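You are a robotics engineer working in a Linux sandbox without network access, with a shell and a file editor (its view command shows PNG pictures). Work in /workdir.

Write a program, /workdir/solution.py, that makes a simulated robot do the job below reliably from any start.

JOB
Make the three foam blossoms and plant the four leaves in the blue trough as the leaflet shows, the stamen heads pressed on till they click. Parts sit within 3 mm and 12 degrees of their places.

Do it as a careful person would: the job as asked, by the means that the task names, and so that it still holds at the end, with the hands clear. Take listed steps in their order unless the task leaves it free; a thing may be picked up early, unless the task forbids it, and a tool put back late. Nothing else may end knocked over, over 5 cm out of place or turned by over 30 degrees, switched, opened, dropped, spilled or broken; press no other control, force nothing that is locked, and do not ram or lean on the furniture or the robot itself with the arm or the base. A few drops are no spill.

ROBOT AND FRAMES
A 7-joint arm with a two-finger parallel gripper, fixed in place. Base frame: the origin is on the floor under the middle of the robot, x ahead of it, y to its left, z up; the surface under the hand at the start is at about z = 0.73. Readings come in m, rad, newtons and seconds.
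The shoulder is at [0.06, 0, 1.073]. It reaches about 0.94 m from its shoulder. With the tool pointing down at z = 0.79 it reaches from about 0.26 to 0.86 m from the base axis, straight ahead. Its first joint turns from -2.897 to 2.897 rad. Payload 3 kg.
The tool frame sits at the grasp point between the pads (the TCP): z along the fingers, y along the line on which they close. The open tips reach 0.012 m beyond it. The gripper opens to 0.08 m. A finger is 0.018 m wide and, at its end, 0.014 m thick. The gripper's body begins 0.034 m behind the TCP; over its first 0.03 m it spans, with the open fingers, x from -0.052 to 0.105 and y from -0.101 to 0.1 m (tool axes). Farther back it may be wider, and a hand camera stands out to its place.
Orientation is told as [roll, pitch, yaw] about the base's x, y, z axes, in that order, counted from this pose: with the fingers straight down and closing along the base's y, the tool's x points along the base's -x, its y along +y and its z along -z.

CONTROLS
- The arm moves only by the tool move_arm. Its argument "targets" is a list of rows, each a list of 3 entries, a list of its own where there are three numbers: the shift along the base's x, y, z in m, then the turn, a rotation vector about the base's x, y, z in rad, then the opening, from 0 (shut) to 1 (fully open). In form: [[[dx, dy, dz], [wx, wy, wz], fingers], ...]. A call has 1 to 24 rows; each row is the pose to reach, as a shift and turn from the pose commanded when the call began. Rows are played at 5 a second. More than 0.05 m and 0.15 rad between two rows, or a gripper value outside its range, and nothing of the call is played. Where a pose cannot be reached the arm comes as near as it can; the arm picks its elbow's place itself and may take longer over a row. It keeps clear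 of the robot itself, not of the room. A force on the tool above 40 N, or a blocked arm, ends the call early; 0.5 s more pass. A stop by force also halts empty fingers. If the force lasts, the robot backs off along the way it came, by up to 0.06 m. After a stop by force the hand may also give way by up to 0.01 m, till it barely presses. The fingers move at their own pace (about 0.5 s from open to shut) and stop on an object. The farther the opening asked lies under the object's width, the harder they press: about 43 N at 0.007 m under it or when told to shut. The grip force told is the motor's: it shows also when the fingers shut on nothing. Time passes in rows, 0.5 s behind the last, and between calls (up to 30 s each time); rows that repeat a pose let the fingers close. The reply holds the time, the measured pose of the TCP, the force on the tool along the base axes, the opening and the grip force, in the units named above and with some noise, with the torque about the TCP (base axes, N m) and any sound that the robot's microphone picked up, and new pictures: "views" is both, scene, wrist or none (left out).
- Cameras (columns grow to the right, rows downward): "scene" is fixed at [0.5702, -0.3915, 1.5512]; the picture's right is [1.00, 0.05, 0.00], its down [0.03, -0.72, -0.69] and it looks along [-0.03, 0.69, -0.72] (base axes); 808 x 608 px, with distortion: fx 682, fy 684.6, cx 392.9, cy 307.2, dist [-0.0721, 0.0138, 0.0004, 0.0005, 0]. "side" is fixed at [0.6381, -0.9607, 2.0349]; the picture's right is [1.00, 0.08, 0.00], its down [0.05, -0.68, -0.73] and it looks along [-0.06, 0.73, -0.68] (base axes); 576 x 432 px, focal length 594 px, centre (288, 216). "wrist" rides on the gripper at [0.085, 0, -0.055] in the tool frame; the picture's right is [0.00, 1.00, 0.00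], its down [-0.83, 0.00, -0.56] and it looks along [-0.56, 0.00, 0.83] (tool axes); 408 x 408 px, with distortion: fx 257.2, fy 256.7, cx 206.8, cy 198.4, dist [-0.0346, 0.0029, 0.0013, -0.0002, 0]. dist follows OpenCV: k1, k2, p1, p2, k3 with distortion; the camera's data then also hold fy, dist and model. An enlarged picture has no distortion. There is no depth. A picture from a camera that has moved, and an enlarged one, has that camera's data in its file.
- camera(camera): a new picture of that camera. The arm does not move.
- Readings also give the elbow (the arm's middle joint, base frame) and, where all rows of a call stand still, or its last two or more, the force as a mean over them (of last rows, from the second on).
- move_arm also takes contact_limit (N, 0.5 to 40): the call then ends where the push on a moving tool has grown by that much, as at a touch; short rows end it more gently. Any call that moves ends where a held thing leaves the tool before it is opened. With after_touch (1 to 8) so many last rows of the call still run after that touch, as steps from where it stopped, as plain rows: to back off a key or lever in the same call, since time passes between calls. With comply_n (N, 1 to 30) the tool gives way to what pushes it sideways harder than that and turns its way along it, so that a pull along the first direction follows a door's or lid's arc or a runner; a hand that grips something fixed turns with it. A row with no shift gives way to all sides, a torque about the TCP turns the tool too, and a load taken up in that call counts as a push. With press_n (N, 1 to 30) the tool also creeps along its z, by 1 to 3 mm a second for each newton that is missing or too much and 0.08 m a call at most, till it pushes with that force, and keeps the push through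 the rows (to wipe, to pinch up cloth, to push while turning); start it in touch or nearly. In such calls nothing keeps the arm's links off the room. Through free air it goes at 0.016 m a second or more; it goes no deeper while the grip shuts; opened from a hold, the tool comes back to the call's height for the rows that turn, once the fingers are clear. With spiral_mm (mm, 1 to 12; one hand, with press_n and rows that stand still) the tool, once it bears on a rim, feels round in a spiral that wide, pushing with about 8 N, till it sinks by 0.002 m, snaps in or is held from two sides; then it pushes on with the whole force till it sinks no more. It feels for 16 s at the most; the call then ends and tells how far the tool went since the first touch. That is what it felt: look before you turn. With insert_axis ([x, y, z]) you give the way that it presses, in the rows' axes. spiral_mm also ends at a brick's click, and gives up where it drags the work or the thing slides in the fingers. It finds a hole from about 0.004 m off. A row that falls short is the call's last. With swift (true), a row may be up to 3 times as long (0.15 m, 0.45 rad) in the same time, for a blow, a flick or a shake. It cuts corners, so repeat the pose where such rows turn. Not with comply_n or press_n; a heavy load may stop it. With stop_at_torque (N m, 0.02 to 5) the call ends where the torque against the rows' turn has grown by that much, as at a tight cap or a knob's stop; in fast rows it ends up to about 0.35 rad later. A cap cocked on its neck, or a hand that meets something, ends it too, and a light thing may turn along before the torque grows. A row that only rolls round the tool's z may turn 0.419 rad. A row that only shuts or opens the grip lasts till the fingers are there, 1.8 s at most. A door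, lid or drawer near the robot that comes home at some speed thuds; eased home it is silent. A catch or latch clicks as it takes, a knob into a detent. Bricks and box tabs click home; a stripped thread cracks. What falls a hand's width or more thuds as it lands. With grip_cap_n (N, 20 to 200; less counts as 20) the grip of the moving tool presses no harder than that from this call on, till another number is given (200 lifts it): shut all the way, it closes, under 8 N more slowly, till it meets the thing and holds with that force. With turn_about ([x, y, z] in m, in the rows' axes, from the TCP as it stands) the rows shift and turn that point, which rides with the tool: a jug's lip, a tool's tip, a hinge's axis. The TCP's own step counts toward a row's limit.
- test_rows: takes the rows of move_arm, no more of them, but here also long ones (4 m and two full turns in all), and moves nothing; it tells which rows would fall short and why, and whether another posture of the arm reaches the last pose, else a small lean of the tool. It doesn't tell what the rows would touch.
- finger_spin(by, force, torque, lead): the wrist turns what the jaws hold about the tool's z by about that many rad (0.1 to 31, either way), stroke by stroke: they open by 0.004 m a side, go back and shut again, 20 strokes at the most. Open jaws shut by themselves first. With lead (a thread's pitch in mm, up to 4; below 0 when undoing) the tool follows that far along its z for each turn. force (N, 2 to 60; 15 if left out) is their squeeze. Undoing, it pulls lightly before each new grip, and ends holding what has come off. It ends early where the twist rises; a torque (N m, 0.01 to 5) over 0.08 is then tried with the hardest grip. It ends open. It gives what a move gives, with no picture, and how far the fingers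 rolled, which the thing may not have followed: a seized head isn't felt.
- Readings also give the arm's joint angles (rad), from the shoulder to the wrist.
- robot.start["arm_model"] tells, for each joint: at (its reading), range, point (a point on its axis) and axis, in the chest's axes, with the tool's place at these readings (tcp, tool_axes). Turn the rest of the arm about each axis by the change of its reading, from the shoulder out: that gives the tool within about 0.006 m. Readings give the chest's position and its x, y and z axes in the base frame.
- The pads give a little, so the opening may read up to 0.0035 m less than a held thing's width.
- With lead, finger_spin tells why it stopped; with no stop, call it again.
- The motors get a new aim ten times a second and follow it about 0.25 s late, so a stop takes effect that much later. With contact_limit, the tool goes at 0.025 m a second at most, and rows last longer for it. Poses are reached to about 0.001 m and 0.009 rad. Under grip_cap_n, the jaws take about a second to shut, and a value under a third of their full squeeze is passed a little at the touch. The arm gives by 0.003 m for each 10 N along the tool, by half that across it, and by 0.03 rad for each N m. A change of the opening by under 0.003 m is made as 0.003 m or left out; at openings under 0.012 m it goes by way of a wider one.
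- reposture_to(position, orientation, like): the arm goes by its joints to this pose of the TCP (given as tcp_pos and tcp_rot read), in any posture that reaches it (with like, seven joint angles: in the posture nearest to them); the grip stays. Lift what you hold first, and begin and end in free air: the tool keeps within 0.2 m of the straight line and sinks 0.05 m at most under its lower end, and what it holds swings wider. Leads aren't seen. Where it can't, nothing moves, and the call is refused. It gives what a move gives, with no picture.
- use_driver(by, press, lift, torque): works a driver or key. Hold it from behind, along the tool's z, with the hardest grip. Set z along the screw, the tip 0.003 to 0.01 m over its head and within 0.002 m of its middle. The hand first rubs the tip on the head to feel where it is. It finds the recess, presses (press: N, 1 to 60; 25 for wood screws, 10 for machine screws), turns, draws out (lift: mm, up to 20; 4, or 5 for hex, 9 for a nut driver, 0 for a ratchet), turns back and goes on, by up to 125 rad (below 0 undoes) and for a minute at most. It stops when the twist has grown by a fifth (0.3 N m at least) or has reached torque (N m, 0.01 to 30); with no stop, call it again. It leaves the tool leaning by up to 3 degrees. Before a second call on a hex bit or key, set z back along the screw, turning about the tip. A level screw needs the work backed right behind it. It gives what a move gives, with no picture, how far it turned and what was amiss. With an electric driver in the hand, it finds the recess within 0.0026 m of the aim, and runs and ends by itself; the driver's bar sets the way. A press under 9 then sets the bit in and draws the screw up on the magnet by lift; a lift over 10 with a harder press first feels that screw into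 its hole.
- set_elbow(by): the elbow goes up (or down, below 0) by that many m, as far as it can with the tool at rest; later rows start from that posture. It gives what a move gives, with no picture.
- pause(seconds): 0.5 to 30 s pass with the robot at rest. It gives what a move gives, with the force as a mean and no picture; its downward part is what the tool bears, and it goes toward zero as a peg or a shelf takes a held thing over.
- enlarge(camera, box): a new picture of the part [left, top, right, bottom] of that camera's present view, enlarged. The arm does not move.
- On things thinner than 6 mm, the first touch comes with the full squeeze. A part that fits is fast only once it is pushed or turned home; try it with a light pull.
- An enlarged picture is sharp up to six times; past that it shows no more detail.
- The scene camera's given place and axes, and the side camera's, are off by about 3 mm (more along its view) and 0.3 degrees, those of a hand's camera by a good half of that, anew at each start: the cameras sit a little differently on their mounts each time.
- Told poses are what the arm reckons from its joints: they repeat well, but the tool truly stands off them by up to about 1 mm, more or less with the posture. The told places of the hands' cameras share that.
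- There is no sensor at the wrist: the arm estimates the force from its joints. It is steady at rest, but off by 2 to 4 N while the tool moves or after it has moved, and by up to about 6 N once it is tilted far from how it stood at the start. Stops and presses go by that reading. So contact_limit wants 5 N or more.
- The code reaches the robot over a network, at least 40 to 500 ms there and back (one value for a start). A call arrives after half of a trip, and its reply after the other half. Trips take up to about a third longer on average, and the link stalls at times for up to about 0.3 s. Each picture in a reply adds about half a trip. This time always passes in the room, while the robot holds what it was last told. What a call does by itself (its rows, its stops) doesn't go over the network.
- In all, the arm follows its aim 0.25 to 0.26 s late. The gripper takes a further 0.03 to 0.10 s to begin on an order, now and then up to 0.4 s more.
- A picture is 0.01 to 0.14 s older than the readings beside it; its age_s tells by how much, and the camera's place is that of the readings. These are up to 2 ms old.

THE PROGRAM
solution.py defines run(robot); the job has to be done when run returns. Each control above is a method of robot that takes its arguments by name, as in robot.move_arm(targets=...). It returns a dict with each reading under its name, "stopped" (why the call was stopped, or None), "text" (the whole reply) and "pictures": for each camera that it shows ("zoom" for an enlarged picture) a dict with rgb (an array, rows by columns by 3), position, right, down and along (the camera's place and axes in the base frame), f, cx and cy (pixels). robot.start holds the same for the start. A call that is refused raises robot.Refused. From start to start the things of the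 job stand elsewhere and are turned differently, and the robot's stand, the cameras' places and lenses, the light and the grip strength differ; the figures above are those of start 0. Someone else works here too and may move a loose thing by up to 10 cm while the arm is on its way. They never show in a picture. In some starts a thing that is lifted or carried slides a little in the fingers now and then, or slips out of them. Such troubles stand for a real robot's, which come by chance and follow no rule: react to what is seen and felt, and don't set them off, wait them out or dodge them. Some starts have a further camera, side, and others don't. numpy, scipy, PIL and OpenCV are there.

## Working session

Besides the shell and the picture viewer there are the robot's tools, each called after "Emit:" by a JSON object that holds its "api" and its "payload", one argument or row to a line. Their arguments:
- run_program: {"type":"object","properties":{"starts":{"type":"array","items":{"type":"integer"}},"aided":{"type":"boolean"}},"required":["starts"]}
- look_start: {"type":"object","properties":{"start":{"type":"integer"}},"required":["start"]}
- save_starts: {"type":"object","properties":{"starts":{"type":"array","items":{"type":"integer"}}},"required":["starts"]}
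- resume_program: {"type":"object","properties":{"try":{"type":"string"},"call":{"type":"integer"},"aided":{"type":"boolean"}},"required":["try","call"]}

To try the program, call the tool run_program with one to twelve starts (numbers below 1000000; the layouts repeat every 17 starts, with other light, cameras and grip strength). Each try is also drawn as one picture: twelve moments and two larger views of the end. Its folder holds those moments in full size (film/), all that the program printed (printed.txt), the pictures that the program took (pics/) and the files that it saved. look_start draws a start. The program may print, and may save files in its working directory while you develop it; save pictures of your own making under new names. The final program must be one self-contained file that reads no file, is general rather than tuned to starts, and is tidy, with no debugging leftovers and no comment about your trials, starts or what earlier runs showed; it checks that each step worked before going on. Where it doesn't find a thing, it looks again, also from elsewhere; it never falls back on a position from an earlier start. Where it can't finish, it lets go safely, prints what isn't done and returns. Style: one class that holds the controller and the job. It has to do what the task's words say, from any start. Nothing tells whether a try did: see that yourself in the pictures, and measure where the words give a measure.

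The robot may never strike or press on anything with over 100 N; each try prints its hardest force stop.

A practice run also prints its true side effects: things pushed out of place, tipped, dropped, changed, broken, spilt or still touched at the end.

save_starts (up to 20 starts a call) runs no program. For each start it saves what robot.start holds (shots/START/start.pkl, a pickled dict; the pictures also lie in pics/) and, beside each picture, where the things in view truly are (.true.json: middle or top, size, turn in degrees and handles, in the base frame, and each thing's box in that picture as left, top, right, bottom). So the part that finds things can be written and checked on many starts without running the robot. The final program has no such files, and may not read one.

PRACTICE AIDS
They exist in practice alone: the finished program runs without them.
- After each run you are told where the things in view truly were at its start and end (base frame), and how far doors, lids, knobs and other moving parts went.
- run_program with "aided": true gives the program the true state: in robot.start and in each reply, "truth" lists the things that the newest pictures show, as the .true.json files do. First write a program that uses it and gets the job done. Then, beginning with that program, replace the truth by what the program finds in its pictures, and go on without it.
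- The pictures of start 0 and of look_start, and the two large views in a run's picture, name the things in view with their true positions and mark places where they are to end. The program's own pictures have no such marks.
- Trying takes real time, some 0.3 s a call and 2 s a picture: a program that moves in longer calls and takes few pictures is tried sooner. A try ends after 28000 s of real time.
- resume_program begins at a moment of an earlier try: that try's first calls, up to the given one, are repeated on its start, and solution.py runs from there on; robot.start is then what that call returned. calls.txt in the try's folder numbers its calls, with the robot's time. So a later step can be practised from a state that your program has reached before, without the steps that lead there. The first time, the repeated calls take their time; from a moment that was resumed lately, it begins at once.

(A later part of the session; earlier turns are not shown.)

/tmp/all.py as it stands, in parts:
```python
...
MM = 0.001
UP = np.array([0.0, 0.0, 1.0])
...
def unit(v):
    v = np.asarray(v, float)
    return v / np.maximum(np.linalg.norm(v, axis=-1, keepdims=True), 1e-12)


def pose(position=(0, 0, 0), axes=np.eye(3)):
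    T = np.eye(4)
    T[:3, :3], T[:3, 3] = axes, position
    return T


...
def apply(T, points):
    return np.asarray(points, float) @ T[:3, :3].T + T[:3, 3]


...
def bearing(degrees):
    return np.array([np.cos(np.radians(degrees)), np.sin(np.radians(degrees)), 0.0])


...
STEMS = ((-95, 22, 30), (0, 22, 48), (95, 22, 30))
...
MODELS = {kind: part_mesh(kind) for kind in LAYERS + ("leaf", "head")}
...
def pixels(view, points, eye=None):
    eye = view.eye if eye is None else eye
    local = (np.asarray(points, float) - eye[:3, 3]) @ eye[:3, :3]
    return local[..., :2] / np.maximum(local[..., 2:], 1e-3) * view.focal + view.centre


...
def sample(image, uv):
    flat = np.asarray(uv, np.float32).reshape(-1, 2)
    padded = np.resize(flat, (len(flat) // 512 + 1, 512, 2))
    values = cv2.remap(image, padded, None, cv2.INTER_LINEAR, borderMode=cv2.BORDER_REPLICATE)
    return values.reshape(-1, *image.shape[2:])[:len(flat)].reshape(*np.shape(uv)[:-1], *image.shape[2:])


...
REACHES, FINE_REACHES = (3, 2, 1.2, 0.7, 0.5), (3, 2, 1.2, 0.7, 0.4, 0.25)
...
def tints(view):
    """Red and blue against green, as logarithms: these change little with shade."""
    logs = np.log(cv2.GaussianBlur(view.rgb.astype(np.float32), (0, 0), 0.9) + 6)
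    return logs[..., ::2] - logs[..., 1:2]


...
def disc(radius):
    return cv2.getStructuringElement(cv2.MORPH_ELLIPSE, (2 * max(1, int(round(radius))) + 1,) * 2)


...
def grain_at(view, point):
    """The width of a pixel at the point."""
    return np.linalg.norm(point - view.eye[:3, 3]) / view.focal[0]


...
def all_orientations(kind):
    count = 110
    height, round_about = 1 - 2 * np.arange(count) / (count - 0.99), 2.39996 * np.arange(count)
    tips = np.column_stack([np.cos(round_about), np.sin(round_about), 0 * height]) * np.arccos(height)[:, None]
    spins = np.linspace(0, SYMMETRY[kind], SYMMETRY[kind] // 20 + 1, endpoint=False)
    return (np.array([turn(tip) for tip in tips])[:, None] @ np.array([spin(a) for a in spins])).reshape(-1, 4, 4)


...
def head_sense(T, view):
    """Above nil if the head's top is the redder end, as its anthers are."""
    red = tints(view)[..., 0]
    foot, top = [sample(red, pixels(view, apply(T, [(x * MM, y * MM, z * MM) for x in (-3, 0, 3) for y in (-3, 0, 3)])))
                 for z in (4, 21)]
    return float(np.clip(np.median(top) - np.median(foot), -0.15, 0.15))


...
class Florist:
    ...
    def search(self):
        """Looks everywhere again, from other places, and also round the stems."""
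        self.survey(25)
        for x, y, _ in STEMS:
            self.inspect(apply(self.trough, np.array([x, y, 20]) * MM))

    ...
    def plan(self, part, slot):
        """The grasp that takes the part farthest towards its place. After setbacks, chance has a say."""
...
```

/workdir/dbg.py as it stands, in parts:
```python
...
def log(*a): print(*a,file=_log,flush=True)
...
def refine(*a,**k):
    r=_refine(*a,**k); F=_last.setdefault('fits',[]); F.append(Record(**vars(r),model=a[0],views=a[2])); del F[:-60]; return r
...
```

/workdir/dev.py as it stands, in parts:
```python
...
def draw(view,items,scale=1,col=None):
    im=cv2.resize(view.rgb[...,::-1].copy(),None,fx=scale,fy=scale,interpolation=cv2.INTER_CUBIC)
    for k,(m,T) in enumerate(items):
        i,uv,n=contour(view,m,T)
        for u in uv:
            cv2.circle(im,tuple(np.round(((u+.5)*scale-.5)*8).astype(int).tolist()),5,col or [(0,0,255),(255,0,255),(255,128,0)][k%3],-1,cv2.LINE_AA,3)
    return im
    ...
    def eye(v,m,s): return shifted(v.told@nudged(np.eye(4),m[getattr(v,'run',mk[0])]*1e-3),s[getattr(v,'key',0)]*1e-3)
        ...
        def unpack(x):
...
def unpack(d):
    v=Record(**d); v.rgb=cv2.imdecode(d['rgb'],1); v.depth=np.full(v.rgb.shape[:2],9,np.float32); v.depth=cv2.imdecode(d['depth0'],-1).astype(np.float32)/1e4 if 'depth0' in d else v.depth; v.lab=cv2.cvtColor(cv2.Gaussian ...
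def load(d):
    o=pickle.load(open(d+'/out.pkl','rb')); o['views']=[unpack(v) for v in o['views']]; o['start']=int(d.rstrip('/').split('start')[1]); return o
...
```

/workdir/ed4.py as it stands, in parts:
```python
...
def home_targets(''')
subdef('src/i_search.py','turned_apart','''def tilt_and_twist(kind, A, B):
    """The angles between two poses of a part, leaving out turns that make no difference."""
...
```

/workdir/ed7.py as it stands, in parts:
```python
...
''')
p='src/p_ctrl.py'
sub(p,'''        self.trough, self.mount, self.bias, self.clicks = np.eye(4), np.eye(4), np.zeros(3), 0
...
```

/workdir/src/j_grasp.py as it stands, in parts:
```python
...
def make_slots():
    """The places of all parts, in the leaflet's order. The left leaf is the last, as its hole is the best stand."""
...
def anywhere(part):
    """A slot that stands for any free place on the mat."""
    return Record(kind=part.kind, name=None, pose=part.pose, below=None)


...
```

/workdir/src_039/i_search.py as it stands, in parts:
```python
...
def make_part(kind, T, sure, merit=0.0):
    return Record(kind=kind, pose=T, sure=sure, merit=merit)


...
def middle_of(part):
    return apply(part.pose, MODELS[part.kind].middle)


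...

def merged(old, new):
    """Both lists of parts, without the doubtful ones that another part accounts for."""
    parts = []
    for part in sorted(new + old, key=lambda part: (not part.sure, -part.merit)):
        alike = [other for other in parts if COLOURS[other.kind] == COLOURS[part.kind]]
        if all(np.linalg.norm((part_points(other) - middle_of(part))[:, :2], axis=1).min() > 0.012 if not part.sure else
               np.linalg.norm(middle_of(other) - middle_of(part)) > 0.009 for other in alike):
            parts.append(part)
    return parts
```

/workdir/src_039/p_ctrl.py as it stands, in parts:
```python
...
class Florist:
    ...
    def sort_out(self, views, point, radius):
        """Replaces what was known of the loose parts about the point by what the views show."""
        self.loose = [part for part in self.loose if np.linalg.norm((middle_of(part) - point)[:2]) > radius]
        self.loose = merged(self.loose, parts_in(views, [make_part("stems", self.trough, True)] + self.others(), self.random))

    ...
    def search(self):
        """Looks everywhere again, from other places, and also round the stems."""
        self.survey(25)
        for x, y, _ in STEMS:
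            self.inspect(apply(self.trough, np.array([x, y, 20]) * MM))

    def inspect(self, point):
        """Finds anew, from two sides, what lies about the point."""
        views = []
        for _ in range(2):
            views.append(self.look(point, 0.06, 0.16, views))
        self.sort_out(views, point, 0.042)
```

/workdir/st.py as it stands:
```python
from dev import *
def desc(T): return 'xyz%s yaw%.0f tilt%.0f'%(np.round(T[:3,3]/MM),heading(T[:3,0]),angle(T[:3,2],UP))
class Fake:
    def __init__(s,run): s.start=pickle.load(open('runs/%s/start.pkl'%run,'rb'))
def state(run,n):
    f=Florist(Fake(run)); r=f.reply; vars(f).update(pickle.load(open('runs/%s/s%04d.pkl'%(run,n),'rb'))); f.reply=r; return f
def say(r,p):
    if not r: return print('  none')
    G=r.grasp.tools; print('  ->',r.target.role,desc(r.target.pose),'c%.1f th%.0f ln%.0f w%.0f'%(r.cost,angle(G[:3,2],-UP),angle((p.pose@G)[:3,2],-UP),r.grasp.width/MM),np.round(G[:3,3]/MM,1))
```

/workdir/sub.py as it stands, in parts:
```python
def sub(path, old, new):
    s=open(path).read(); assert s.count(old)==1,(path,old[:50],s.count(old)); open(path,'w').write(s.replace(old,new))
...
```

Emit:
{"api": "resume_program", "payload": {
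  "try": "039_start42",
  "call": 636
}}

```text
start 42: the program ran to its end; ended at 1099 s after 203 calls; force stops 0; side effects: none; picture: runs/042_start42/film.png
truly, at the start (base frame, m): calyx middle [0.413, 0.521, 0.742], turned -43.0 degrees; large petal layer middle [0.139, 0.629, 0.736], turned 160.0 degrees; medium petal layer middle [0.227, 0.391, 0.738], turned 37.0 degrees; small petal layer middle [0.338, 0.378, 0.744], turned -28.0 degrees; calyx middle [0.372, 0.477, 0.742], turned -160.0 degrees; large petal layer middle [0.213, 0.571, 0.742], turned 77.0 degrees; medium petal layer middle [0.321, 0.549, 0.743], turned -11.0 degrees; small petal layer middle [0.437, 0.323, 0.744], turned 0.0 degrees; calyx middle [0.479, 0.579, 0.742], turned -9.0 degrees; large petal layer middle [0.311, 0.741, 0.741], turned -27.0 degrees; medium petal layer middle [0.388, 0.616, 0.743], turned 14.0 degrees; small petal layer middle [0.51, 0.225, 0.744], turned 151.0 degrees; leaf pick middle [0.764, -0.045, 0.745], turned 20.0 degrees; leaf pick middle [0.796, 0.264, 0.735], turned -118.0 degrees; leaf pick middle [0.647, 0.036, 0.751], turned -31.0 degrees; leaf pick middle [0.851, 0.195, 0.751], turned 15.0 degrees
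truly, at the end (base frame, m): calyx middle [0.493, 0.452, 0.812], turned -44.0 degrees; large petal layer middle [0.139, 0.629, 0.736], turned 160.0 degrees; medium petal layer middle [0.227, 0.391, 0.738], turned 37.0 degrees; small petal layer middle [0.338, 0.378, 0.744], turned -28.0 degrees; calyx middle [0.558, 0.387, 0.83], turned 172.0 degrees; large petal layer middle [0.213, 0.571, 0.742], turned 77.0 degrees; medium petal layer middle [0.321, 0.549, 0.743], turned -11.0 degrees; small petal layer middle [0.437, 0.323, 0.744], turned 0.0 degrees; calyx middle [0.629, 0.322, 0.812], turned 26.0 degrees; large petal layer middle [0.311, 0.741, 0.741], turned -27.0 degrees; medium petal layer middle [0.388, 0.616, 0.743], turned 14.0 degrees; small petal layer middle [0.51, 0.225, 0.744], turned 151.0 degrees; leaf pick middle [0.408, 0.44, 0.779], turned 171.0 degrees; leaf pick middle [0.543, 0.297, 0.779], turned -121.0 degrees; leaf pick middle [0.618, 0.238, 0.779], turned -80.0 degrees; leaf pick middle [0.47, 0.367, 0.779], turned -146.0 degrees
```

```bash
cd /workdir; grep -v '^ look\|slack \[' runs/042_start42/log.txt | cut -c1-150
```

```text
  wiped fit0.88 n3 sq0.00 d001 #600 t860 tcp[98.1 27.6 36.5] ln3 w44.0 g0.1 F[-1.4 -1.8  4.2]
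let go #601 t862 tcp[99.2 29.  70.7] ln3 w44.0 g0.0 F[-0.2 -2.3 -0.3]
  NO SLACK [ 0.1  0.7 -0. ] fit0.29 n1 sq-0.00 d002
  NO SLACK [-0.9  1.  -0.1] fit0.37 n1 sq-0.00 d003
  TROUGH xyz[2.4 3.7 0. ] yaw1.1 tilt0.0
  SITS d0.5 a0.5/2.4 xyz[97.1 27.  30. ] yaw-1.3 tilt0.5 fit0.95 n6 sq0.00 d004
  tamped #622 t895 tcp[  2.8  25.6 114.8] ln0 w7.7 g0.0 F[ 0.4  0.1 -0.7]
 review calyx of blossom 2 #622
  SITS d0.3 a0.3/0.4 xyz[ 2.  25.7 47.7] yaw0.7 tilt0.3 fit0.93 n6 sq0.00 d005
  turned True 25.0 #640 t917 tcp[159.2 -28.7  60.1] ln4 w37.8 g0.1 F[-1.  -1.  -0.2]
 review leaf 4 #640
  !! sits badly d0.8 a4.7/24.4 xyz[128.5 -24.5   0.3] yaw-9.5 tilt4.7 fit0.98 n6 sq-0.00 d006
  turned True -24.4 #666 t947 tcp[154.  -41.5  59.9] ln5 w37.8 g0.1 F[-0.6 -0.8  0.4]
  SITS d0.5 a6.0/1.2 xyz[127.7 -24.3  -0.1] yaw-35.1 tilt6.0 fit0.98 n6 sq-0.00 d007
  turned True -12.0 #685 t970 tcp[ 51.9 -56.7  60.1] ln4 w37.8 g0.1 F[ 0.1 -0.1 -0.5]
 review leaf 3 #685
  SITS d0.7 a5.9/7.2 xyz[ 47.5 -25.8   0.4] yaw-81.0 tilt5.9 fit0.93 n6 sq-0.00 d008
  turned True 7.1 #703 t990 tcp[ 54.2 -50.3  61.4] ln9 w37.8 g0.1 F[ 0.2 -0.5 -0.6]
  SITS d0.5 a6.2/2.4 xyz[ 47.8 -25.7   0.4] yaw-76.3 tilt6.2 fit0.95 n6 sq-0.00 d009
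  turned True 35.0 #721 t1011 tcp[-34.8 -50.9  61.2] ln10 w37.8 g0.0 F[ 0.3 -0.4  1.1]
 review leaf 2 #721
  !! sits badly d0.9 a4.8/34.4 xyz[-41.8 -28.    0.3] yaw-69.6 tilt4.8 fit1.00 n6 sq-0.00 d010
  turned True -34.3 #747 t1041 tcp[-48.  -59.4  59.4] ln5 w37.8 g0.1 F[-0.6 -0.2 -0.9]
  SITS d0.8 a5.5/3.5 xyz[-42.3 -27.7   0.4] yaw-100.4 tilt5.5 fit0.99 n6 sq-0.00 d011
  turned True -40.0 #766 t1064 tcp[-155.5  -28.3   59.8] ln5 w37.8 g0.1 F[0.1 0.1 0.9]
 review leaf 1 #766
  !! sits badly d0.8 a4.4/37.6 xyz[-122.6  -28.8    0.5] yaw178.5 tilt4.4 fit0.96 n6 sq-0.00 d012
  turned True 37.6 #792 t1094 tcp[-148.4  -46.4   60.2] ln4 w37.8 g0.1 F[ 0.3 -0.1  0.4]
  SITS d0.9 a4.1/0.2 xyz[-122.5  -29.4    0.3] yaw-143.7 tilt4.1 fit1.00 n6 sq-0.00 d013
```

```bash
cd /workdir; export OMP_NUM_THREADS=1 OPENBLAS_NUM_THREADS=1; cat > hd4.py <<'E'
from st import *
import re
for run in sorted(glob.glob('runs/03[79]_*')):
    head=False; got=None
    for l in open(run+'/log.txt'):
        if l.startswith('=='): head='stamen' in l
        if head and 'SITS' in l: got=re.search(r' (d\d\d\d)',l[20:])[1]; break
    if not got: continue
    d,Ts=pickle.load(open('%s/%s.pkl'%(run,got),'rb')); v=unpack(d); T=Ts[0]; t=tints(v); s=unit((v.eye[:3,3]-T[:3,3])*[1,1,0])
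    def at(P): return np.round(np.median(sample(t,pixels(v,P)),0),2)
    side=np.cross(s,UP)
    cup=at([T[:3,3]+MM*(6*unit(s+a*side)+UP*z) for a in (-.7,0,.7) for z in (5,6.5,7.5)])
    brush=at([T[:3,3]+MM*(a*side+b*s+UP*22) for a in (-4,-2,0,2,4) for b in (-3,0,3)])
    P=apply(T,[(0,0,0)])[0]; m=at([P+MM*(bearing(36+72*k+a)*23+UP*(-14+10)) for k in range(5) for a in (-8,0,8)])
    print(run[7:],'cup',cup,'brush',brush,'medium',m)
E
python hd4.py
```

```text
7_start20 cup [ 0.11 -0.9 ] brush [ 0.33 -1.01] medium [ 0.19 -0.73]
7_start21 cup [ 0.11 -0.95] brush [ 0.34 -1.23] medium [ 0.22 -0.98]
7_start22 cup [-0.02 -0.79] brush [ 0.24 -1.1 ] medium [ 0.13 -0.74]
7_start23 cup [ 0.08 -0.92] brush [ 0.35 -1.13] medium [ 0.22 -0.85]
7_start24 cup [ 0.02 -0.84] brush [ 0.24 -0.97] medium [ 0.16 -0.84]
7_start26 cup [ 0.16 -1.  ] brush [ 0.35 -1.35] medium [ 0.17 -0.87]
7_start27 cup [-0.04 -0.77] brush [ 0.22 -0.94] medium [ 0.14 -0.78]
7_start31 cup [ 0.02 -0.81] brush [ 0.28 -1.13] medium [ 0.17 -0.87]
7_start32 cup [ 0.07 -0.91] brush [ 0.31 -1.19] medium [ 0.21 -0.84]
9_start28 cup [ 0.05 -0.86] brush [ 0.3  -1.29] medium [ 0.14 -0.75]
9_start32 cup [ 0.07 -0.89] brush [ 0.3 -1.1] medium [ 0.21 -0.71]
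9_start36 cup [-0.01 -0.89] brush [ 0.22 -1.1 ] medium [ 0.13 -0.84]
9_start42 cup [ 0.05 -0.86] brush [ 0.28 -1.13] medium [ 0.18 -0.9 ]
9_start46 cup [ 0.03 -0.9 ] brush [ 0.26 -1.14] medium [ 0.17 -0.89]
9_start50 cup [ 0.06 -0.93] brush [ 0.28 -1.25] medium [ 0.1  -0.82]
9_start51 cup [ 0.17 -1.  ] brush [ 0.42 -1.27] medium [ 0.21 -0.91]
9_start52 cup [ 0.15 -1.03] brush [ 0.36 -1.45] medium [ 0.21 -1.02]
9_start53 cup [ 0.11 -0.95] brush [ 0.35 -1.21] medium [ 0.25 -0.88]
```

```bash
cd /workdir; export OMP_NUM_THREADS=1 OPENBLAS_NUM_THREADS=1; cat > hd5.py <<'E'
from st import *
def bristly(view, point):
    """How finely patterned the picture is about each pixel, as the brush of a stamen head is."""
    scale = MM / grain_at(view, point)
    light = np.log(view.lab[..., 0] + 5)
    fine = np.abs(cv2.GaussianBlur(light, (0, 0), 0.25 * scale) - cv2.GaussianBlur(light, (0, 0), 0.7 * scale))
    fine = cv2.morphologyEx(cv2.GaussianBlur(fine, (0, 0), 0.7 * scale), cv2.MORPH_OPEN, disc(3.5 * scale))
    return cv2.GaussianBlur(fine * (tints(view)[..., 1] < -0.3), (0, 0), 2 * scale)
def head_in_blossom(views, centre):
    """A stamen head that lies in the blossom, where its colours don't set it off; or None."""
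    spots = centre + np.mgrid[-32:33:2, -32:33:2, 0:35:2].reshape(3, -1).T * MM
    pattern = np.min([sample(bristly(view, centre), pixels(view, spots)) for view in views], 0)
    poses = all_orientations("head")
    poses[:, :3, 3] = spots[pattern.argmax()] - poses[:, :3, 2] * 19 * MM
    fits = [refine(MODELS["head"], T, views, (4, 2.5, 1.5, 0.8), shift=3, tilt=12, twist=12) for T in poses]
    fits = [refine(MODELS["head"], fit.pose, views, FINE_REACHES[1:], shift=2, tilt=8, twist=8) for fit in sorted(fits, key=lambda fit: -fit.fit)[:12]]
    return pattern.max(), spots[pattern.argmax()], sorted(fits,key=lambda fit:-fit.fit-np.mean([head_sense(fit.pose,v) for v in views]))
if __name__=='__main__':
  ims=[]; run='039_start47'; f=state(run,1489)
  for a,b,k in ((214,215,0),(217,218,0),(219,220,0),(228,229,0),(247,248,0),(230,216,1)):
    V=[unpack(pickle.load(open('runs/%s/d%03d.pkl'%(run,n),'rb'))[0]) for n in (a,b)]; c=f.planted['small petal layer of blossom %d'%(k+1)].pose[:3,3]
    t=time.time(); p,s,F=head_in_blossom(V,c); print(a,'%.3f'%p,np.round((s-c)/MM),'%.1fs'%(time.time()-t),[('%.2f'%x.fit,np.round(x.pose[:3,2],1).tolist()) for x in F[:3]])
    for v in V:
        u=pixels(v,c+UP*.01).astype(int); h=int(.036/grain_at(v,c)); im=draw(v,[(MODELS['head'],F[0].pose)])
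        ims.append(cv2.resize(np.pad(im,((200,200),(200,200),(0,0)))[u[1]+200-h:u[1]+200+h,u[0]+200-h:u[0]+200+h],(250,250)))
  cv2.imwrite('v/a.png',np.vstack([np.hstack(ims[i:i+4]) for i in (0,4,8)]))
E
python hd5.py
```

```text
214 0.079 [-6.  0. 26.] 5.2s [('0.62', [0.5, 0.1, 0.9]), ('0.52', [-0.6, -0.0, -0.8]), ('0.51', [0.7, -0.3, 0.7])]
217 0.071 [-4.  0. 24.] 4.9s [('0.66', [0.5, 0.1, 0.9]), ('0.65', [0.5, 0.1, 0.9]), ('0.63', [0.5, 0.1, 0.9])]
219 0.070 [-4.  2. 20.] 5.2s [('0.67', [0.5, 0.2, 0.9]), ('0.62', [0.5, 0.2, 0.8]), ('0.57', [0.7, 0.3, 0.6])]
228 0.064 [ 8. 12.  0.] 5.3s [('0.60', [0.7, -0.0, -0.7]), ('0.56', [0.6, 0.1, -0.8]), ('0.52', [0.0, 0.4, -0.9])]
247 0.088 [12.  2. 22.] 5.2s [('0.58', [0.3, -0.9, -0.2]), ('0.59', [0.7, 0.1, 0.7]), ('0.53', [0.9, -0.1, 0.5])]
230 0.030 [ -6. -12.   4.] 4.8s [('0.58', [1.0, 0.1, 0.1]), ('0.61', [0.5, -0.5, 0.7]), ('0.62', [0.5, -0.5, 0.7])]
```

View /workdir/v/a.png

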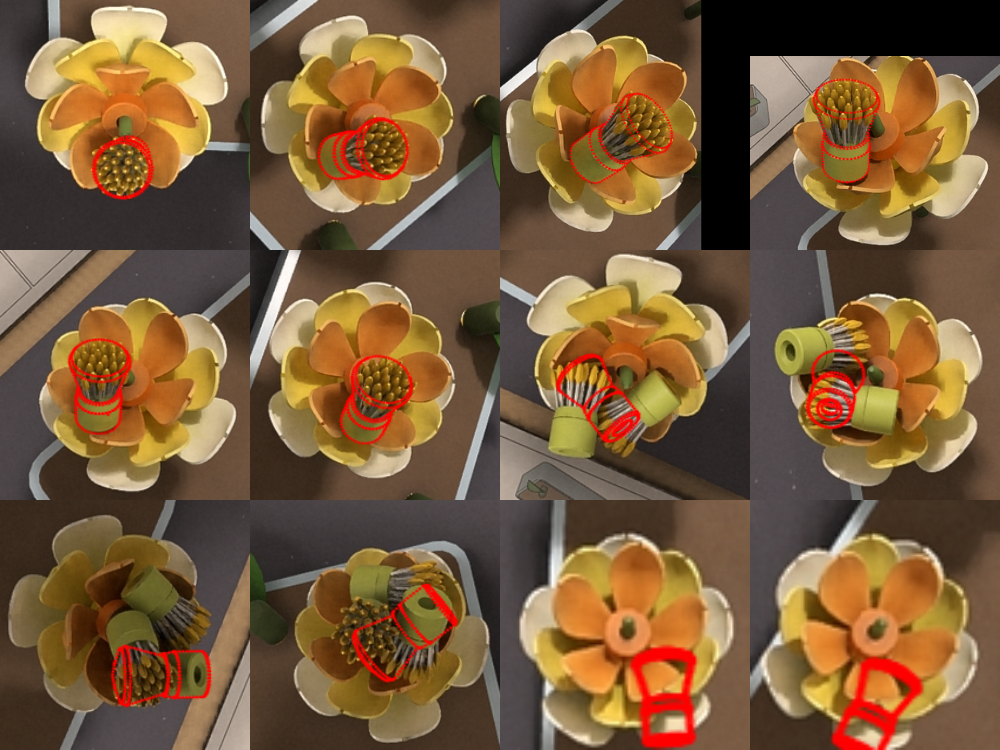

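```bash
cd /workdir; export OMP_NUM_THREADS=1 OPENBLAS_NUM_THREADS=1; python - <<'E'
from sub import *
sub('src/i_search.py','''def merged(old, new):''','''def bristly(view, point):
    """How finely patterned the picture is about each pixel, as the brush of a stamen head near the point would be."""
    scale, light = MM / grain_at(view, point), np.log(view.lab[..., 0] + 5)
    fine = np.abs(cv2.GaussianBlur(light, (0, 0), 0.25 * scale) - cv2.GaussianBlur(light, (0, 0), 0.7 * scale))
    fine = cv2.morphologyEx(cv2.GaussianBlur(fine, (0, 0), 0.7 * scale), cv2.MORPH_OPEN, disc(3.5 * scale))
    return cv2.GaussianBlur(fine * (tints(view)[..., 1] < -0.3), (0, 0), 2 * scale)


def heads_in_blossom(views, centre):
    """The stamen head, if any, that lies in a blossom, where its pattern sets it off but not its colours."""
    spots = centre + np.mgrid[-32:33:2, -32:33:2, 0:35:2].reshape(3, -1).T * MM
    pattern = np.min([sample(bristly(view, centre), pixels(view, spots)) for view in views], 0)
    if pattern.max() < 0.05:
        return []
    poses = all_orientations("head")
    poses[:, :3, 3] = spots[pattern.argmax()] - poses[:, :3, 2] * 19 * MM
    fits = sorted((refine(MODELS["head"], T, views, (4, 2.5, 1.5, 0.8), shift=3, tilt=12) for T in poses), key=lambda fit: -fit.fit)
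    best = max((refine(MODELS["head"], fit.pose, views, FINE_REACHES[1:], shift=2, tilt=8) for fit in fits[:12]),
               key=lambda fit: fit.fit + np.mean([head_sense(fit.pose, view) for view in views]))
    return [make_part("head", best.pose, best.fit > 0.56, 1000)]


def merged(old, new):''')
sub('src/p_ctrl.py','''        self.sort_out(views, point, 0.042)
''','''        self.sort_out(views, point, 0.042)
        for slot in make_slots():
            if slot.kind == "head" and slot.name not in self.planted and slot.below.name in self.planted:
                centre = self.planted[slot.below.name].pose[:3, 3]
                if np.linalg.norm(centre - point) < 0.05:
                    self.loose = merged(self.loose, heads_in_blossom(views, centre))
''')
sub('src/p_ctrl.py','''        for x, y, _ in STEMS:
            self.inspect(apply(self.trough, np.array([x, y, 20]) * MM))''','''        for collar in STEMS:
            self.inspect(apply(self.trough, np.array(collar) * MM))''')
E
cat > hd6.py <<'E'
from st import *
import re
out=[]
for run in sorted(glob.glob('runs/03[79]_*')):
    small=False; vals=[]
    for l in open(run+'/log.txt'):
        if l.startswith('==') or l.startswith(' review'): small=l.startswith(' review small')
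        if small and 'SITS' in l:
            d,Ts=pickle.load(open('%s/%s.pkl'%(run,re.search(r' (d\d\d\d)',l[20:])[1]),'rb')); v=unpack(d); c=Ts[0][:3,3]
            vals.append(sample(bristly(v,c),pixels(v,c+np.mgrid[-26:27:2,-26:27:2,4:20:4].reshape(3,-1).T*MM)).max())
    if vals: out.append('%.3f'%max(vals))
print(out)
run='039_start47'; f=state(run,1489); c=f.planted['small petal layer of blossom 1'].pose[:3,3]
V=[unpack(pickle.load(open('runs/%s/d%03d.pkl'%(run,n),'rb'))[0]) for n in (217,218)]
p=heads_in_blossom(V,c)[0]; print(p.sure,desc(p.pose)); f.loose=[q for q in f.loose if middle_of(q)[2]<0]+[p]
t=time.time(); say(f.plan(p,anywhere(p)),p); print(time.time()-t)
E
python hd6.py
```

```text
['0.018', '0.039', '0.017', '0.028', '0.015', '0.034', '0.023', '0.018', '0.032', '0.034', '0.018', '0.020', '0.014', '0.025', '0.025', '0.034', '0.039', '0.021', '0.021']
True xyz[-109.   36.   61.] yaw-6 tilt29
  -> rest xyz[-284.   -9.  -33.] yaw-120 tilt85 c17.3 th70 ln42 w17 [-6.3  0.  21.3]
0.8274719715118408
```

```bash
cd /workdir; sed -i 's/best.fit > 0.56, 1000)/best.fit > 0.56, np.inf)/' src/i_search.py; sh b.sh; python -c "
import solution" && rm -f log.txt
```

```text
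(no output)
```

Emit:
{"api": "run_program", "payload": {
  "starts": [54,55,56,57,58,59,60,62,64,66]
}}

```text
start 54: the program ran to its end; ended at 1597 s after 1271 calls; force stops 0; side effects: none; picture: runs/043_start54/film.png
truly, at the start (base frame, m): calyx middle [0.325, 0.45, 0.742], turned -123.0 degrees; large petal layer middle [0.148, 0.638, 0.736], turned 51.0 degrees; medium petal layer middle [0.228, 0.445, 0.743], turned -137.0 degrees; small petal layer middle [0.515, 0.521, 0.744], turned -144.0 degrees; calyx middle [0.442, 0.553, 0.742], turned 165.0 degrees; large petal layer middle [0.257, 0.612, 0.742], turned -20.0 degrees; medium petal layer middle [0.346, 0.547, 0.743], turned 48.0 degrees; small petal layer middle [0.46, 0.267, 0.744], turned -177.0 degrees; calyx middle [0.311, 0.388, 0.742], turned -47.0 degrees; large petal layer middle [0.235, 0.718, 0.736], turned 91.0 degrees; medium petal layer middle [0.408, 0.677, 0.743], turned 14.0 degrees; small petal layer middle [0.524, 0.237, 0.744], turned 131.0 degrees; leaf pick middle [0.621, 0.006, 0.735], turned 168.0 degrees; leaf pick middle [0.836, 0.295, 0.745], turned 157.0 degrees; leaf pick middle [0.686, 0.232, 0.743], turned 163.0 degrees; leaf pick middle [0.752, 0.265, 0.758], turned -45.0 degrees
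truly, at the end (base frame, m): calyx middle [0.554, 0.387, 0.83], turned 169.0 degrees; large petal layer middle [0.49, 0.455, 0.824], turned 28.0 degrees; medium petal layer middle [0.622, 0.32, 0.832], turned 136.0 degrees; small petal layer middle [0.622, 0.32, 0.84], turned 173.0 degrees; calyx middle [0.488, 0.454, 0.812], turned 167.0 degrees; large petal layer middle [0.557, 0.386, 0.842], turned -44.0 degrees; medium petal layer middle [0.489, 0.455, 0.832], turned 64.0 degrees; small petal layer middle [0.488, 0.454, 0.84], turned 171.0 degrees; calyx middle [0.622, 0.317, 0.812], turned -117.0 degrees; large petal layer middle [0.624, 0.32, 0.824], turned 29.0 degrees; medium petal layer middle [0.557, 0.387, 0.85], turned -9.0 degrees; small petal layer middle [0.556, 0.388, 0.858], turned 99.0 degrees; leaf pick middle [0.406, 0.442, 0.779], turned 171.0 degrees; leaf pick middle [0.465, 0.369, 0.779], turned -150.0 degrees; leaf pick middle [0.612, 0.236, 0.779], turned -81.0 degrees; leaf pick middle [0.538, 0.296, 0.779], turned -120.0 degrees
planted 19

start 55: the program ran to its end; ended at 2128 s after 1439 calls; force stops 1, the hardest at 40 N; side effects: none; picture: runs/043_start55/film.png
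truly, at the start (base frame, m): calyx middle [0.536, 0.509, 0.742], turned -86.0 degrees; large petal layer middle [0.223, 0.542, 0.742], turned 21.0 degrees; medium petal layer middle [0.247, 0.382, 0.739], turned 69.0 degrees; small petal layer middle [0.482, 0.55, 0.744], turned 62.0 degrees; calyx middle [0.433, 0.489, 0.742], turned 127.0 degrees; large petal layer middle [0.282, 0.602, 0.742], turned -53.0 degrees; medium petal layer middle [0.303, 0.457, 0.743], turned 166.0 degrees; small petal layer middle [0.52, 0.262, 0.744], turned 134.0 degrees; calyx middle [0.575, 0.467, 0.742], turned -169.0 degrees; large petal layer middle [0.374, 0.658, 0.742], turned -86.0 degrees; medium petal layer middle [0.368, 0.526, 0.743], turned 53.0 degrees; small petal layer middle [0.554, 0.19, 0.744], turned -159.0 degrees; leaf pick middle [0.614, 0.013, 0.752], turned -34.0 degrees; leaf pick middle [0.649, -0.035, 0.744], turned -138.0 degrees; leaf pick middle [0.832, 0.145, 0.751], turned -25.0 degrees; leaf pick middle [0.848, 0.261, 0.745], turned -49.0 degrees
truly, at the end (base frame, m): calyx middle [0.591, 0.35, 0.83], turned -116.0 degrees; large petal layer middle [0.66, 0.283, 0.824], turned -44.0 degrees; medium petal layer middle [0.66, 0.284, 0.832], turned -8.0 degrees; small petal layer middle [0.525, 0.419, 0.84], turned 28.0 degrees; calyx middle [0.658, 0.285, 0.812], turned 100.0 degrees; large petal layer middle [0.591, 0.35, 0.842], turned -116.0 degrees; medium petal layer middle [0.591, 0.352, 0.85], turned 135.0 degrees; small petal layer middle [0.591, 0.351, 0.858], turned 171.0 degrees; calyx middle [0.523, 0.417, 0.812], turned -118.0 degrees; large petal layer middle [0.524, 0.417, 0.824], turned -118.0 degrees; medium petal layer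 middle [0.525, 0.42, 0.832], turned 63.0 degrees; small petal layer middle [0.657, 0.284, 0.84], turned 171.0 degrees; leaf pick middle [0.501, 0.333, 0.779], turned -151.0 degrees; leaf pick middle [0.441, 0.407, 0.779], turned 171.0 degrees; leaf pick middle [0.646, 0.201, 0.779], turned -83.0 degrees; leaf pick middle [0.574, 0.26, 0.779], turned -119.0 degrees
planted 19

start 56: the program ran to its end; ended at 1795 s after 1474 calls; force stops 0; side effects: none; picture: runs/043_start56/film.png
truly, at the start (base frame, m): calyx middle [0.203, 0.447, 0.742], turned 129.0 degrees; large petal layer middle [0.029, 0.647, 0.736], turned -130.0 degrees; medium petal layer middle [0.163, 0.511, 0.743], turned 158.0 degrees; small petal layer middle [0.536, 0.457, 0.744], turned -2.0 degrees; calyx middle [0.26, 0.424, 0.742], turned -160.0 degrees; large petal layer middle [0.217, 0.754, 0.742], turned -59.0 degrees; medium petal layer middle [0.215, 0.584, 0.743], turned -11.0 degrees; small petal layer middle [0.309, 0.356, 0.744], turned 113.0 degrees; calyx middle [0.275, 0.526, 0.742], turned -23.0 degrees; large petal layer middle [0.081, 0.717, 0.736], turned 119.0 degrees; medium petal layer middle [0.282, 0.652, 0.743], turned 14.0 degrees; small petal layer middle [0.386, 0.278, 0.744], turned -30.0 degrees; leaf pick middle [0.579, 0.006, 0.733], turned -118.0 degrees; leaf pick middle [0.531, 0.043, 0.754], turned -17.0 degrees; leaf pick middle [0.771, 0.253, 0.751], turned 19.0 degrees; leaf pick middle [0.76, 0.149, 0.745], turned 179.0 degrees
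truly, at the end (base frame, m): calyx middle [0.449, 0.423, 0.83], turned 101.0 degrees; large petal layer middle [0.516, 0.354, 0.824], turned 171.0 degrees; medium petal layer middle [0.516, 0.355, 0.832], turned 135.0 degrees; small petal layer middle [0.518, 0.353, 0.84], turned -44.0 degrees; calyx middle [0.515, 0.355, 0.812], turned 172.0 degrees; large petal layer middle [0.383, 0.488, 0.824], turned -43.0 degrees; medium petal layer middle [0.45, 0.42, 0.85], turned -80.0 degrees; small petal layer middle [0.382, 0.489, 0.84], turned 98.0 degrees; calyx middle [0.384, 0.487, 0.812], turned -46.0 degrees; large petal layer middle [0.449, 0.423, 0.842], turned 98.0 degrees; medium petal layer middle [0.384, 0.489, 0.832], turned -8.0 degrees; small petal layer middle [0.45, 0.42, 0.858], turned -45.0 degrees; leaf pick middle [0.359, 0.403, 0.779], turned -150.0 degrees; leaf pick middle [0.506, 0.271, 0.779], turned -81.0 degrees; leaf pick middle [0.432, 0.33, 0.779], turned -120.0 degrees; leaf pick middle [0.299, 0.477, 0.779], turned 170.0 degrees
planted 19

start 57: the program ran to its end; ended at 2127 s after 1491 calls; force stops 0; side effects: none; picture: runs/043_start57/film.png
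truly, at the start (base frame, m): calyx middle [0.692, 0.428, 0.742], turned 99.0 degrees; large petal layer middle [0.261, 0.544, 0.742], turned -45.0 degrees; medium petal layer middle [0.404, 0.484, 0.743], turned -136.0 degrees; small petal layer middle [0.446, 0.408, 0.744], turned 121.0 degrees; calyx middle [0.48, 0.506, 0.742], turned 112.0 degrees; large petal layer middle [0.295, 0.621, 0.742], turned 20.0 degrees; medium petal layer middle [0.211, 0.474, 0.737], turned -130.0 degrees; small petal layer middle [0.522, 0.29, 0.744], turned 87.0 degrees; calyx middle [0.559, 0.54, 0.742], turned -118.0 degrees; large petal layer middle [0.408, 0.695, 0.742], turned -162.0 degrees; medium petal layer middle [0.435, 0.575, 0.743], turned 63.0 degrees; small petal layer middle [0.566, 0.226, 0.744], turned 23.0 degrees; leaf pick middle [0.603, 0.134, 0.751], turned -152.0 degrees; leaf pick middle [0.735, -0.037, 0.745], turned 16.0 degrees; leaf pick middle [0.83, 0.29, 0.751], turned -128.0 degrees; leaf pick middle [0.879, 0.276, 0.746], turned -105.0 degrees
truly, at the end (base frame, m): calyx middle [0.557, 0.453, 0.812], turned 171.0 degrees; large petal layer middle [0.559, 0.452, 0.824], turned -118.0 degrees; medium petal layer middle [0.558, 0.452, 0.832], turned -149.0 degrees; small petal layer middle [0.559, 0.454, 0.84], turned 99.0 degrees; calyx middle [0.693, 0.32, 0.812], turned 99.0 degrees; large petal layer middle [0.627, 0.385, 0.842], turned -44.0 degrees; medium petal layer middle [0.693, 0.318, 0.832], turned -152.0 degrees; small petal layer middle [0.626, 0.387, 0.858], turned 101.0 degrees; calyx middle [0.626, 0.385, 0.83], turned -116.0 degrees; large petal layer middle [0.692, 0.319, 0.824], turned 171.0 degrees; medium petal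 layer middle [0.627, 0.387, 0.85], turned 64.0 degrees; small petal layer middle [0.694, 0.32, 0.84], turned 28.0 degrees; leaf pick middle [0.682, 0.236, 0.779], turned -82.0 degrees; leaf pick middle [0.476, 0.442, 0.779], turned 172.0 degrees; leaf pick middle [0.536, 0.369, 0.779], turned -150.0 degrees; leaf pick middle [0.609, 0.296, 0.779], turned -120.0 degrees
planted 19

start 58: the program ran to its end; ended at 1619 s after 1327 calls; force stops 0; side effects: none; picture: runs/043_start58/film.png
truly, at the start (base frame, m): calyx middle [0.366, 0.493, 0.742], turned -31.0 degrees; large petal layer middle [0.211, 0.775, 0.736], turned -78.0 degrees; medium petal layer middle [0.334, 0.385, 0.743], turned -9.0 degrees; small petal layer middle [0.586, 0.535, 0.744], turned -71.0 degrees; calyx middle [0.395, 0.599, 0.742], turned 114.0 degrees; large petal layer middle [0.198, 0.646, 0.742], turned -61.0 degrees; medium petal layer middle [0.25, 0.436, 0.737], turned 61.0 degrees; small petal layer middle [0.432, 0.36, 0.744], turned -2.0 degrees; calyx middle [0.456, 0.653, 0.742], turned -154.0 degrees; large petal layer middle [0.293, 0.623, 0.742], turned -61.0 degrees; medium petal layer middle [0.388, 0.687, 0.743], turned 14.0 degrees; small petal layer middle [0.495, 0.297, 0.744], turned 23.0 degrees; leaf pick middle [0.529, 0.128, 0.724], turned -101.0 degrees; leaf pick middle [0.621, 0.279, 0.748], turned -106.0 degrees; leaf pick middle [0.828, 0.29, 0.751], turned 83.0 degrees; leaf pick middle [0.775, 0.354, 0.739], turned -25.0 degrees
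truly, at the end (base frame, m): calyx middle [0.556, 0.457, 0.83], turned -42.0 degrees; large petal layer middle [0.622, 0.389, 0.824], turned -115.0 degrees; medium petal layer middle [0.555, 0.458, 0.85], turned -9.0 degrees; small petal layer middle [0.621, 0.39, 0.84], turned -117.0 degrees; calyx middle [0.489, 0.525, 0.812], turned 27.0 degrees; large petal layer middle [0.554, 0.456, 0.842], turned -125.0 degrees; medium petal layer middle [0.624, 0.39, 0.832], turned -11.0 degrees; small petal layer middle [0.488, 0.525, 0.84], turned 26.0 degrees; calyx middle [0.62, 0.391, 0.812], turned 171.0 degrees; large petal layer middle [0.487, 0.523, 0.824], turned -117.0 degrees; medium petal layer middle [0.489, 0.525, 0.832], turned -8.0 degrees; small petal layer middle [0.556, 0.458, 0.858], turned 22.0 degrees; leaf pick middle [0.464, 0.439, 0.779], turned -150.0 degrees; leaf pick middle [0.612, 0.307, 0.779], turned -78.0 degrees; leaf pick middle [0.404, 0.513, 0.779], turned 171.0 degrees; leaf pick middle [0.537, 0.367, 0.779], turned -120.0 degrees
planted 19

start 59: the program ran to its end; ended at 1988 s after 1436 calls; force stops 0; side effects: none; picture: runs/043_start59/film.png
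truly, at the start (base frame, m): calyx middle [0.413, 0.521, 0.742], turned -43.0 degrees; large petal layer middle [0.139, 0.629, 0.736], turned 160.0 degrees; medium petal layer middle [0.227, 0.391, 0.738], turned 37.0 degrees; small petal layer middle [0.338, 0.378, 0.744], turned -28.0 degrees; calyx middle [0.372, 0.477, 0.742], turned -160.0 degrees; large petal layer middle [0.213, 0.571, 0.742], turned 77.0 degrees; medium petal layer middle [0.321, 0.549, 0.743], turned -11.0 degrees; small petal layer middle [0.437, 0.323, 0.744], turned 0.0 degrees; calyx middle [0.479, 0.579, 0.742], turned -9.0 degrees; large petal layer middle [0.311, 0.741, 0.741], turned -27.0 degrees; medium petal layer middle [0.388, 0.616, 0.743], turned 14.0 degrees; small petal layer middle [0.51, 0.225, 0.744], turned 151.0 degrees; leaf pick middle [0.764, -0.045, 0.745], turned 20.0 degrees; leaf pick middle [0.796, 0.264, 0.735], turned -118.0 degrees; leaf pick middle [0.647, 0.036, 0.751], turned -31.0 degrees; leaf pick middle [0.851, 0.195, 0.751], turned 15.0 degrees
truly, at the end (base frame, m): calyx middle [0.49, 0.452, 0.812], turned -45.0 degrees; large petal layer middle [0.622, 0.32, 0.824], turned 99.0 degrees; medium petal layer middle [0.624, 0.319, 0.832], turned -9.0 degrees; small petal layer middle [0.489, 0.452, 0.84], turned -45.0 degrees; calyx middle [0.555, 0.386, 0.83], turned 170.0 degrees; large petal layer middle [0.489, 0.454, 0.824], turned 28.0 degrees; medium petal layer middle [0.557, 0.387, 0.85], turned -8.0 degrees; small petal layer middle [0.556, 0.387, 0.858], turned 29.0 degrees; calyx middle [0.624, 0.32, 0.812], turned 30.0 degrees; large petal layer middle [0.557, 0.386, 0.842], turned -44.0 degrees; medium petal layer middle [0.49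, 0.453, 0.832], turned -8.0 degrees; small petal layer middle [0.623, 0.32, 0.84], turned 100.0 degrees; leaf pick middle [0.406, 0.443, 0.779], turned 168.0 degrees; leaf pick middle [0.538, 0.295, 0.779], turned -120.0 degrees; leaf pick middle [0.612, 0.236, 0.779], turned -80.0 degrees; leaf pick middle [0.465, 0.369, 0.779], turned -150.0 degrees
planted 19

start 60: the program ran to its end; ended at 1836 s after 1481 calls; force stops 0; side effects: none; picture: runs/043_start60/film.png
truly, at the start (base frame, m): calyx middle [0.383, 0.616, 0.742], turned 66.0 degrees; large petal layer middle [0.084, 0.58, 0.742], turned -45.0 degrees; medium petal layer middle [0.075, 0.475, 0.738], turned 39.0 degrees; small petal layer middle [0.41, 0.553, 0.744], turned 65.0 degrees; calyx middle [0.233, 0.429, 0.742], turned -154.0 degrees; large petal layer middle [0.018, 0.653, 0.736], turned 73.0 degrees; medium petal layer middle [0.215, 0.584, 0.743], turned -11.0 degrees; small petal layer middle [0.335, 0.355, 0.744], turned 41.0 degrees; calyx middle [0.534, 0.466, 0.742], turned -69.0 degrees; large petal layer middle [0.199, 0.754, 0.742], turned -61.0 degrees; medium petal layer middle [0.333, 0.7, 0.741], turned -118.0 degrees; small petal layer middle [0.389, 0.261, 0.744], turned 23.0 degrees; leaf pick middle [0.438, 0.15, 0.751], turned 179.0 degrees; leaf pick middle [0.696, 0.261, 0.751], turned -117.0 degrees; leaf pick middle [0.787, 0.197, 0.749], turned 40.0 degrees; leaf pick middle [0.7, 0.318, 0.746], turned -93.0 degrees
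truly, at the end (base frame, m): calyx middle [0.452, 0.422, 0.83], turned 28.0 degrees; large petal layer middle [0.382, 0.488, 0.824], turned -116.0 degrees; medium petal layer middle [0.518, 0.355, 0.832], turned -8.0 degrees; small petal layer middle [0.518, 0.355, 0.84], turned 27.0 degrees; calyx middle [0.515, 0.355, 0.812], turned 172.0 degrees; large petal layer middle [0.518, 0.355, 0.824], turned 27.0 degrees; medium petal layer middle [0.384, 0.488, 0.832], turned -9.0 degrees; small petal layer middle [0.383, 0.489, 0.84], turned 29.0 degrees; calyx middle [0.384, 0.488, 0.812], turned -42.0 degrees; large petal layer middle [0.449, 0.421, 0.842], turned -116.0 degrees; medium petal layer middle [0.448, 0.421, 0.85], turned -152.0 degrees; small petal layer middle [0.45, 0.422, 0.858], turned 31.0 degrees; leaf pick middle [0.506, 0.271, 0.779], turned -81.0 degrees; leaf pick middle [0.359, 0.404, 0.779], turned -150.0 degrees; leaf pick middle [0.3, 0.477, 0.779], turned 170.0 degrees; leaf pick middle [0.432, 0.331, 0.779], turned -120.0 degrees
planted 19

start 62: the program ran to its end; ended at 2133 s after 1458 calls; force stops 0; side effects: none; picture: runs/043_start62/film.png
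truly, at the start (base frame, m): calyx middle [0.284, 0.415, 0.742], turned -112.0 degrees; large petal layer middle [0.147, 0.574, 0.742], turned -67.0 degrees; medium petal layer middle [0.23, 0.454, 0.743], turned 56.0 degrees; small petal layer middle [0.352, 0.335, 0.744], turned -24.0 degrees; calyx middle [0.496, 0.552, 0.742], turned -82.0 degrees; large petal layer middle [0.257, 0.612, 0.742], turned -20.0 degrees; medium petal layer middle [0.34, 0.551, 0.743], turned 139.0 degrees; small petal layer middle [0.432, 0.289, 0.744], turned -2.0 degrees; calyx middle [0.561, 0.495, 0.742], turned 39.0 degrees; large petal layer middle [0.279, 0.73, 0.737], turned 133.0 degrees; medium petal layer middle [0.382, 0.686, 0.743], turned -63.0 degrees; small petal layer middle [0.495, 0.226, 0.744], turned 23.0 degrees; leaf pick middle [0.659, 0.054, 0.751], turned 71.0 degrees; leaf pick middle [0.663, -0.061, 0.745], turned -99.0 degrees; leaf pick middle [0.904, 0.24, 0.751], turned 92.0 degrees; leaf pick middle [0.828, 0.316, 0.745], turned 180.0 degrees
truly, at the end (base frame, m): calyx middle [0.624, 0.319, 0.812], turned -124.0 degrees; large petal layer middle [0.558, 0.386, 0.842], turned -115.0 degrees; medium petal layer middle [0.627, 0.321, 0.832], turned -8.0 degrees; small petal layer middle [0.627, 0.32, 0.84], turned -43.0 degrees; calyx middle [0.557, 0.386, 0.83], turned -116.0 degrees; large petal layer middle [0.627, 0.32, 0.824], turned -46.0 degrees; medium petal layer middle [0.489, 0.455, 0.832], turned 137.0 degrees; small petal layer middle [0.491, 0.454, 0.84], turned 27.0 degrees; calyx middle [0.49, 0.455, 0.812], turned 100.0 degrees; large petal layer middle [0.489, 0.455, 0.824], turned 101.0 degrees; medium petal layer middle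 [0.558, 0.386, 0.85], turned -80.0 degrees; small petal layer middle [0.559, 0.388, 0.858], turned 28.0 degrees; leaf pick middle [0.615, 0.237, 0.779], turned -81.0 degrees; leaf pick middle [0.407, 0.441, 0.779], turned 171.0 degrees; leaf pick middle [0.467, 0.369, 0.779], turned -150.0 degrees; leaf pick middle [0.541, 0.296, 0.779], turned -119.0 degrees
planted 19

start 64: the program ran to its end; ended at 1911 s after 1578 calls; force stops 0; side effects: none; picture: runs/043_start64/film.png
truly, at the start (base frame, m): calyx middle [0.37, 0.434, 0.742], turned 55.0 degrees; large petal layer middle [0.351, 0.529, 0.742], turned -62.0 degrees; medium petal layer middle [0.388, 0.303, 0.738], turned -149.0 degrees; small petal layer middle [0.434, 0.372, 0.744], turned 3.0 degrees; calyx middle [0.542, 0.595, 0.742], turned -113.0 degrees; large petal layer middle [0.319, 0.64, 0.742], turned 105.0 degrees; medium petal layer middle [0.242, 0.447, 0.738], turned -142.0 degrees; small petal layer middle [0.514, 0.313, 0.744], turned 13.0 degrees; calyx middle [0.672, 0.436, 0.742], turned 73.0 degrees; large petal layer middle [0.351, 0.764, 0.736], turned 161.0 degrees; medium petal layer middle [0.464, 0.694, 0.743], turned 139.0 degrees; small petal layer middle [0.574, 0.232, 0.744], turned -88.0 degrees; leaf pick middle [0.875, 0.203, 0.751], turned -169.0 degrees; leaf pick middle [0.703, 0.181, 0.743], turned -18.0 degrees; leaf pick middle [0.633, 0.025, 0.745], turned -67.0 degrees; leaf pick middle [0.732, 0.055, 0.751], turned 159.0 degrees
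truly, at the end (base frame, m): calyx middle [0.694, 0.32, 0.812], turned 26.0 degrees; large petal layer middle [0.691, 0.32, 0.824], turned 172.0 degrees; medium petal layer middle [0.558, 0.454, 0.832], turned -153.0 degrees; small petal layer middle [0.693, 0.32, 0.84], turned -44.0 degrees; calyx middle [0.624, 0.386, 0.83], turned -117.0 degrees; large petal layer middle [0.559, 0.456, 0.824], turned 97.0 degrees; medium petal layer middle [0.624, 0.388, 0.85], turned 136.0 degrees; small petal layer middle [0.559, 0.455, 0.84], turned 29.0 degrees; calyx middle [0.558, 0.456, 0.812], turned 100.0 degrees; large petal layer middle [0.625, 0.389, 0.842], turned 100.0 degrees; medium petal layer middle [0.692, 0.321, 0.832], turned 65.0 degrees; small petal layer middle [0.625, 0.386, 0.858], turned -120.0 degrees; leaf pick middle [0.535, 0.37, 0.779], turned -150.0 degrees; leaf pick middle [0.68, 0.237, 0.779], turned -82.0 degrees; leaf pick middle [0.475, 0.443, 0.779], turned 173.0 degrees; leaf pick middle [0.607, 0.297, 0.779], turned -121.0 degrees
planted 19

start 66: the program ran to its end; ended at 1713 s after 1431 calls; force stops 0; side effects: none; picture: runs/043_start66/film.png
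truly, at the start (base frame, m): calyx middle [0.018, 0.606, 0.742], turned 171.0 degrees; large petal layer middle [-0.185, 0.478, 0.742], turned -163.0 degrees; medium petal layer middle [-0.162, 0.387, 0.738], turned 57.0 degrees; small petal layer middle [0.101, 0.488, 0.744], turned 59.0 degrees; calyx middle [0.008, 0.552, 0.742], turned 25.0 degrees; large petal layer middle [-0.209, 0.605, 0.739], turned -167.0 degrees; medium petal layer middle [0.047, 0.383, 0.737], turned -39.0 degrees; small petal layer middle [0.192, 0.489, 0.744], turned 47.0 degrees; calyx middle [0.126, 0.688, 0.742], turned -11.0 degrees; large petal layer middle [-0.189, 0.693, 0.742], turned 70.0 degrees; medium petal layer middle [-0.084, 0.714, 0.743], turned -106.0 degrees; small petal layer middle [0.27, 0.505, 0.744], turned 6.0 degrees; leaf pick middle [0.577, 0.434, 0.751], turned 71.0 degrees; leaf pick middle [0.502, 0.401, 0.746], turned 29.0 degrees; leaf pick middle [0.417, 0.658, 0.745], turned 40.0 degrees; leaf pick middle [0.574, 0.655, 0.751], turned 20.0 degrees
truly, at the end (base frame, m): calyx middle [0.219, 0.617, 0.83], turned 143.0 degrees; large petal layer middle [0.219, 0.617, 0.842], turned 146.0 degrees; medium petal layer middle [0.316, 0.616, 0.832], turned -33.0 degrees; small petal layer middle [0.125, 0.618, 0.84], turned 70.0 degrees; calyx middle [0.317, 0.616, 0.812], turned 0.0 degrees; large petal layer middle [0.314, 0.617, 0.824], turned 145.0 degrees; medium petal layer middle [0.22, 0.615, 0.85], turned -107.0 degrees; small petal layer middle [0.316, 0.616, 0.84], turned -1.0 degrees; calyx middle [0.126, 0.615, 0.812], turned -71.0 degrees; large petal layer middle [0.126, 0.618, 0.824], turned 73.0 degrees; medium petal layer middle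 [0.125, 0.615, 0.832], turned -107.0 degrees; small petal layer middle [0.221, 0.617, 0.858], turned 72.0 degrees; leaf pick middle [0.075, 0.549, 0.779], turned -143.0 degrees; leaf pick middle [0.272, 0.539, 0.779], turned -75.0 degrees; leaf pick middle [0.365, 0.548, 0.779], turned -39.0 degrees; leaf pick middle [0.169, 0.539, 0.779], turned -105.0 degrees
planted 19
```

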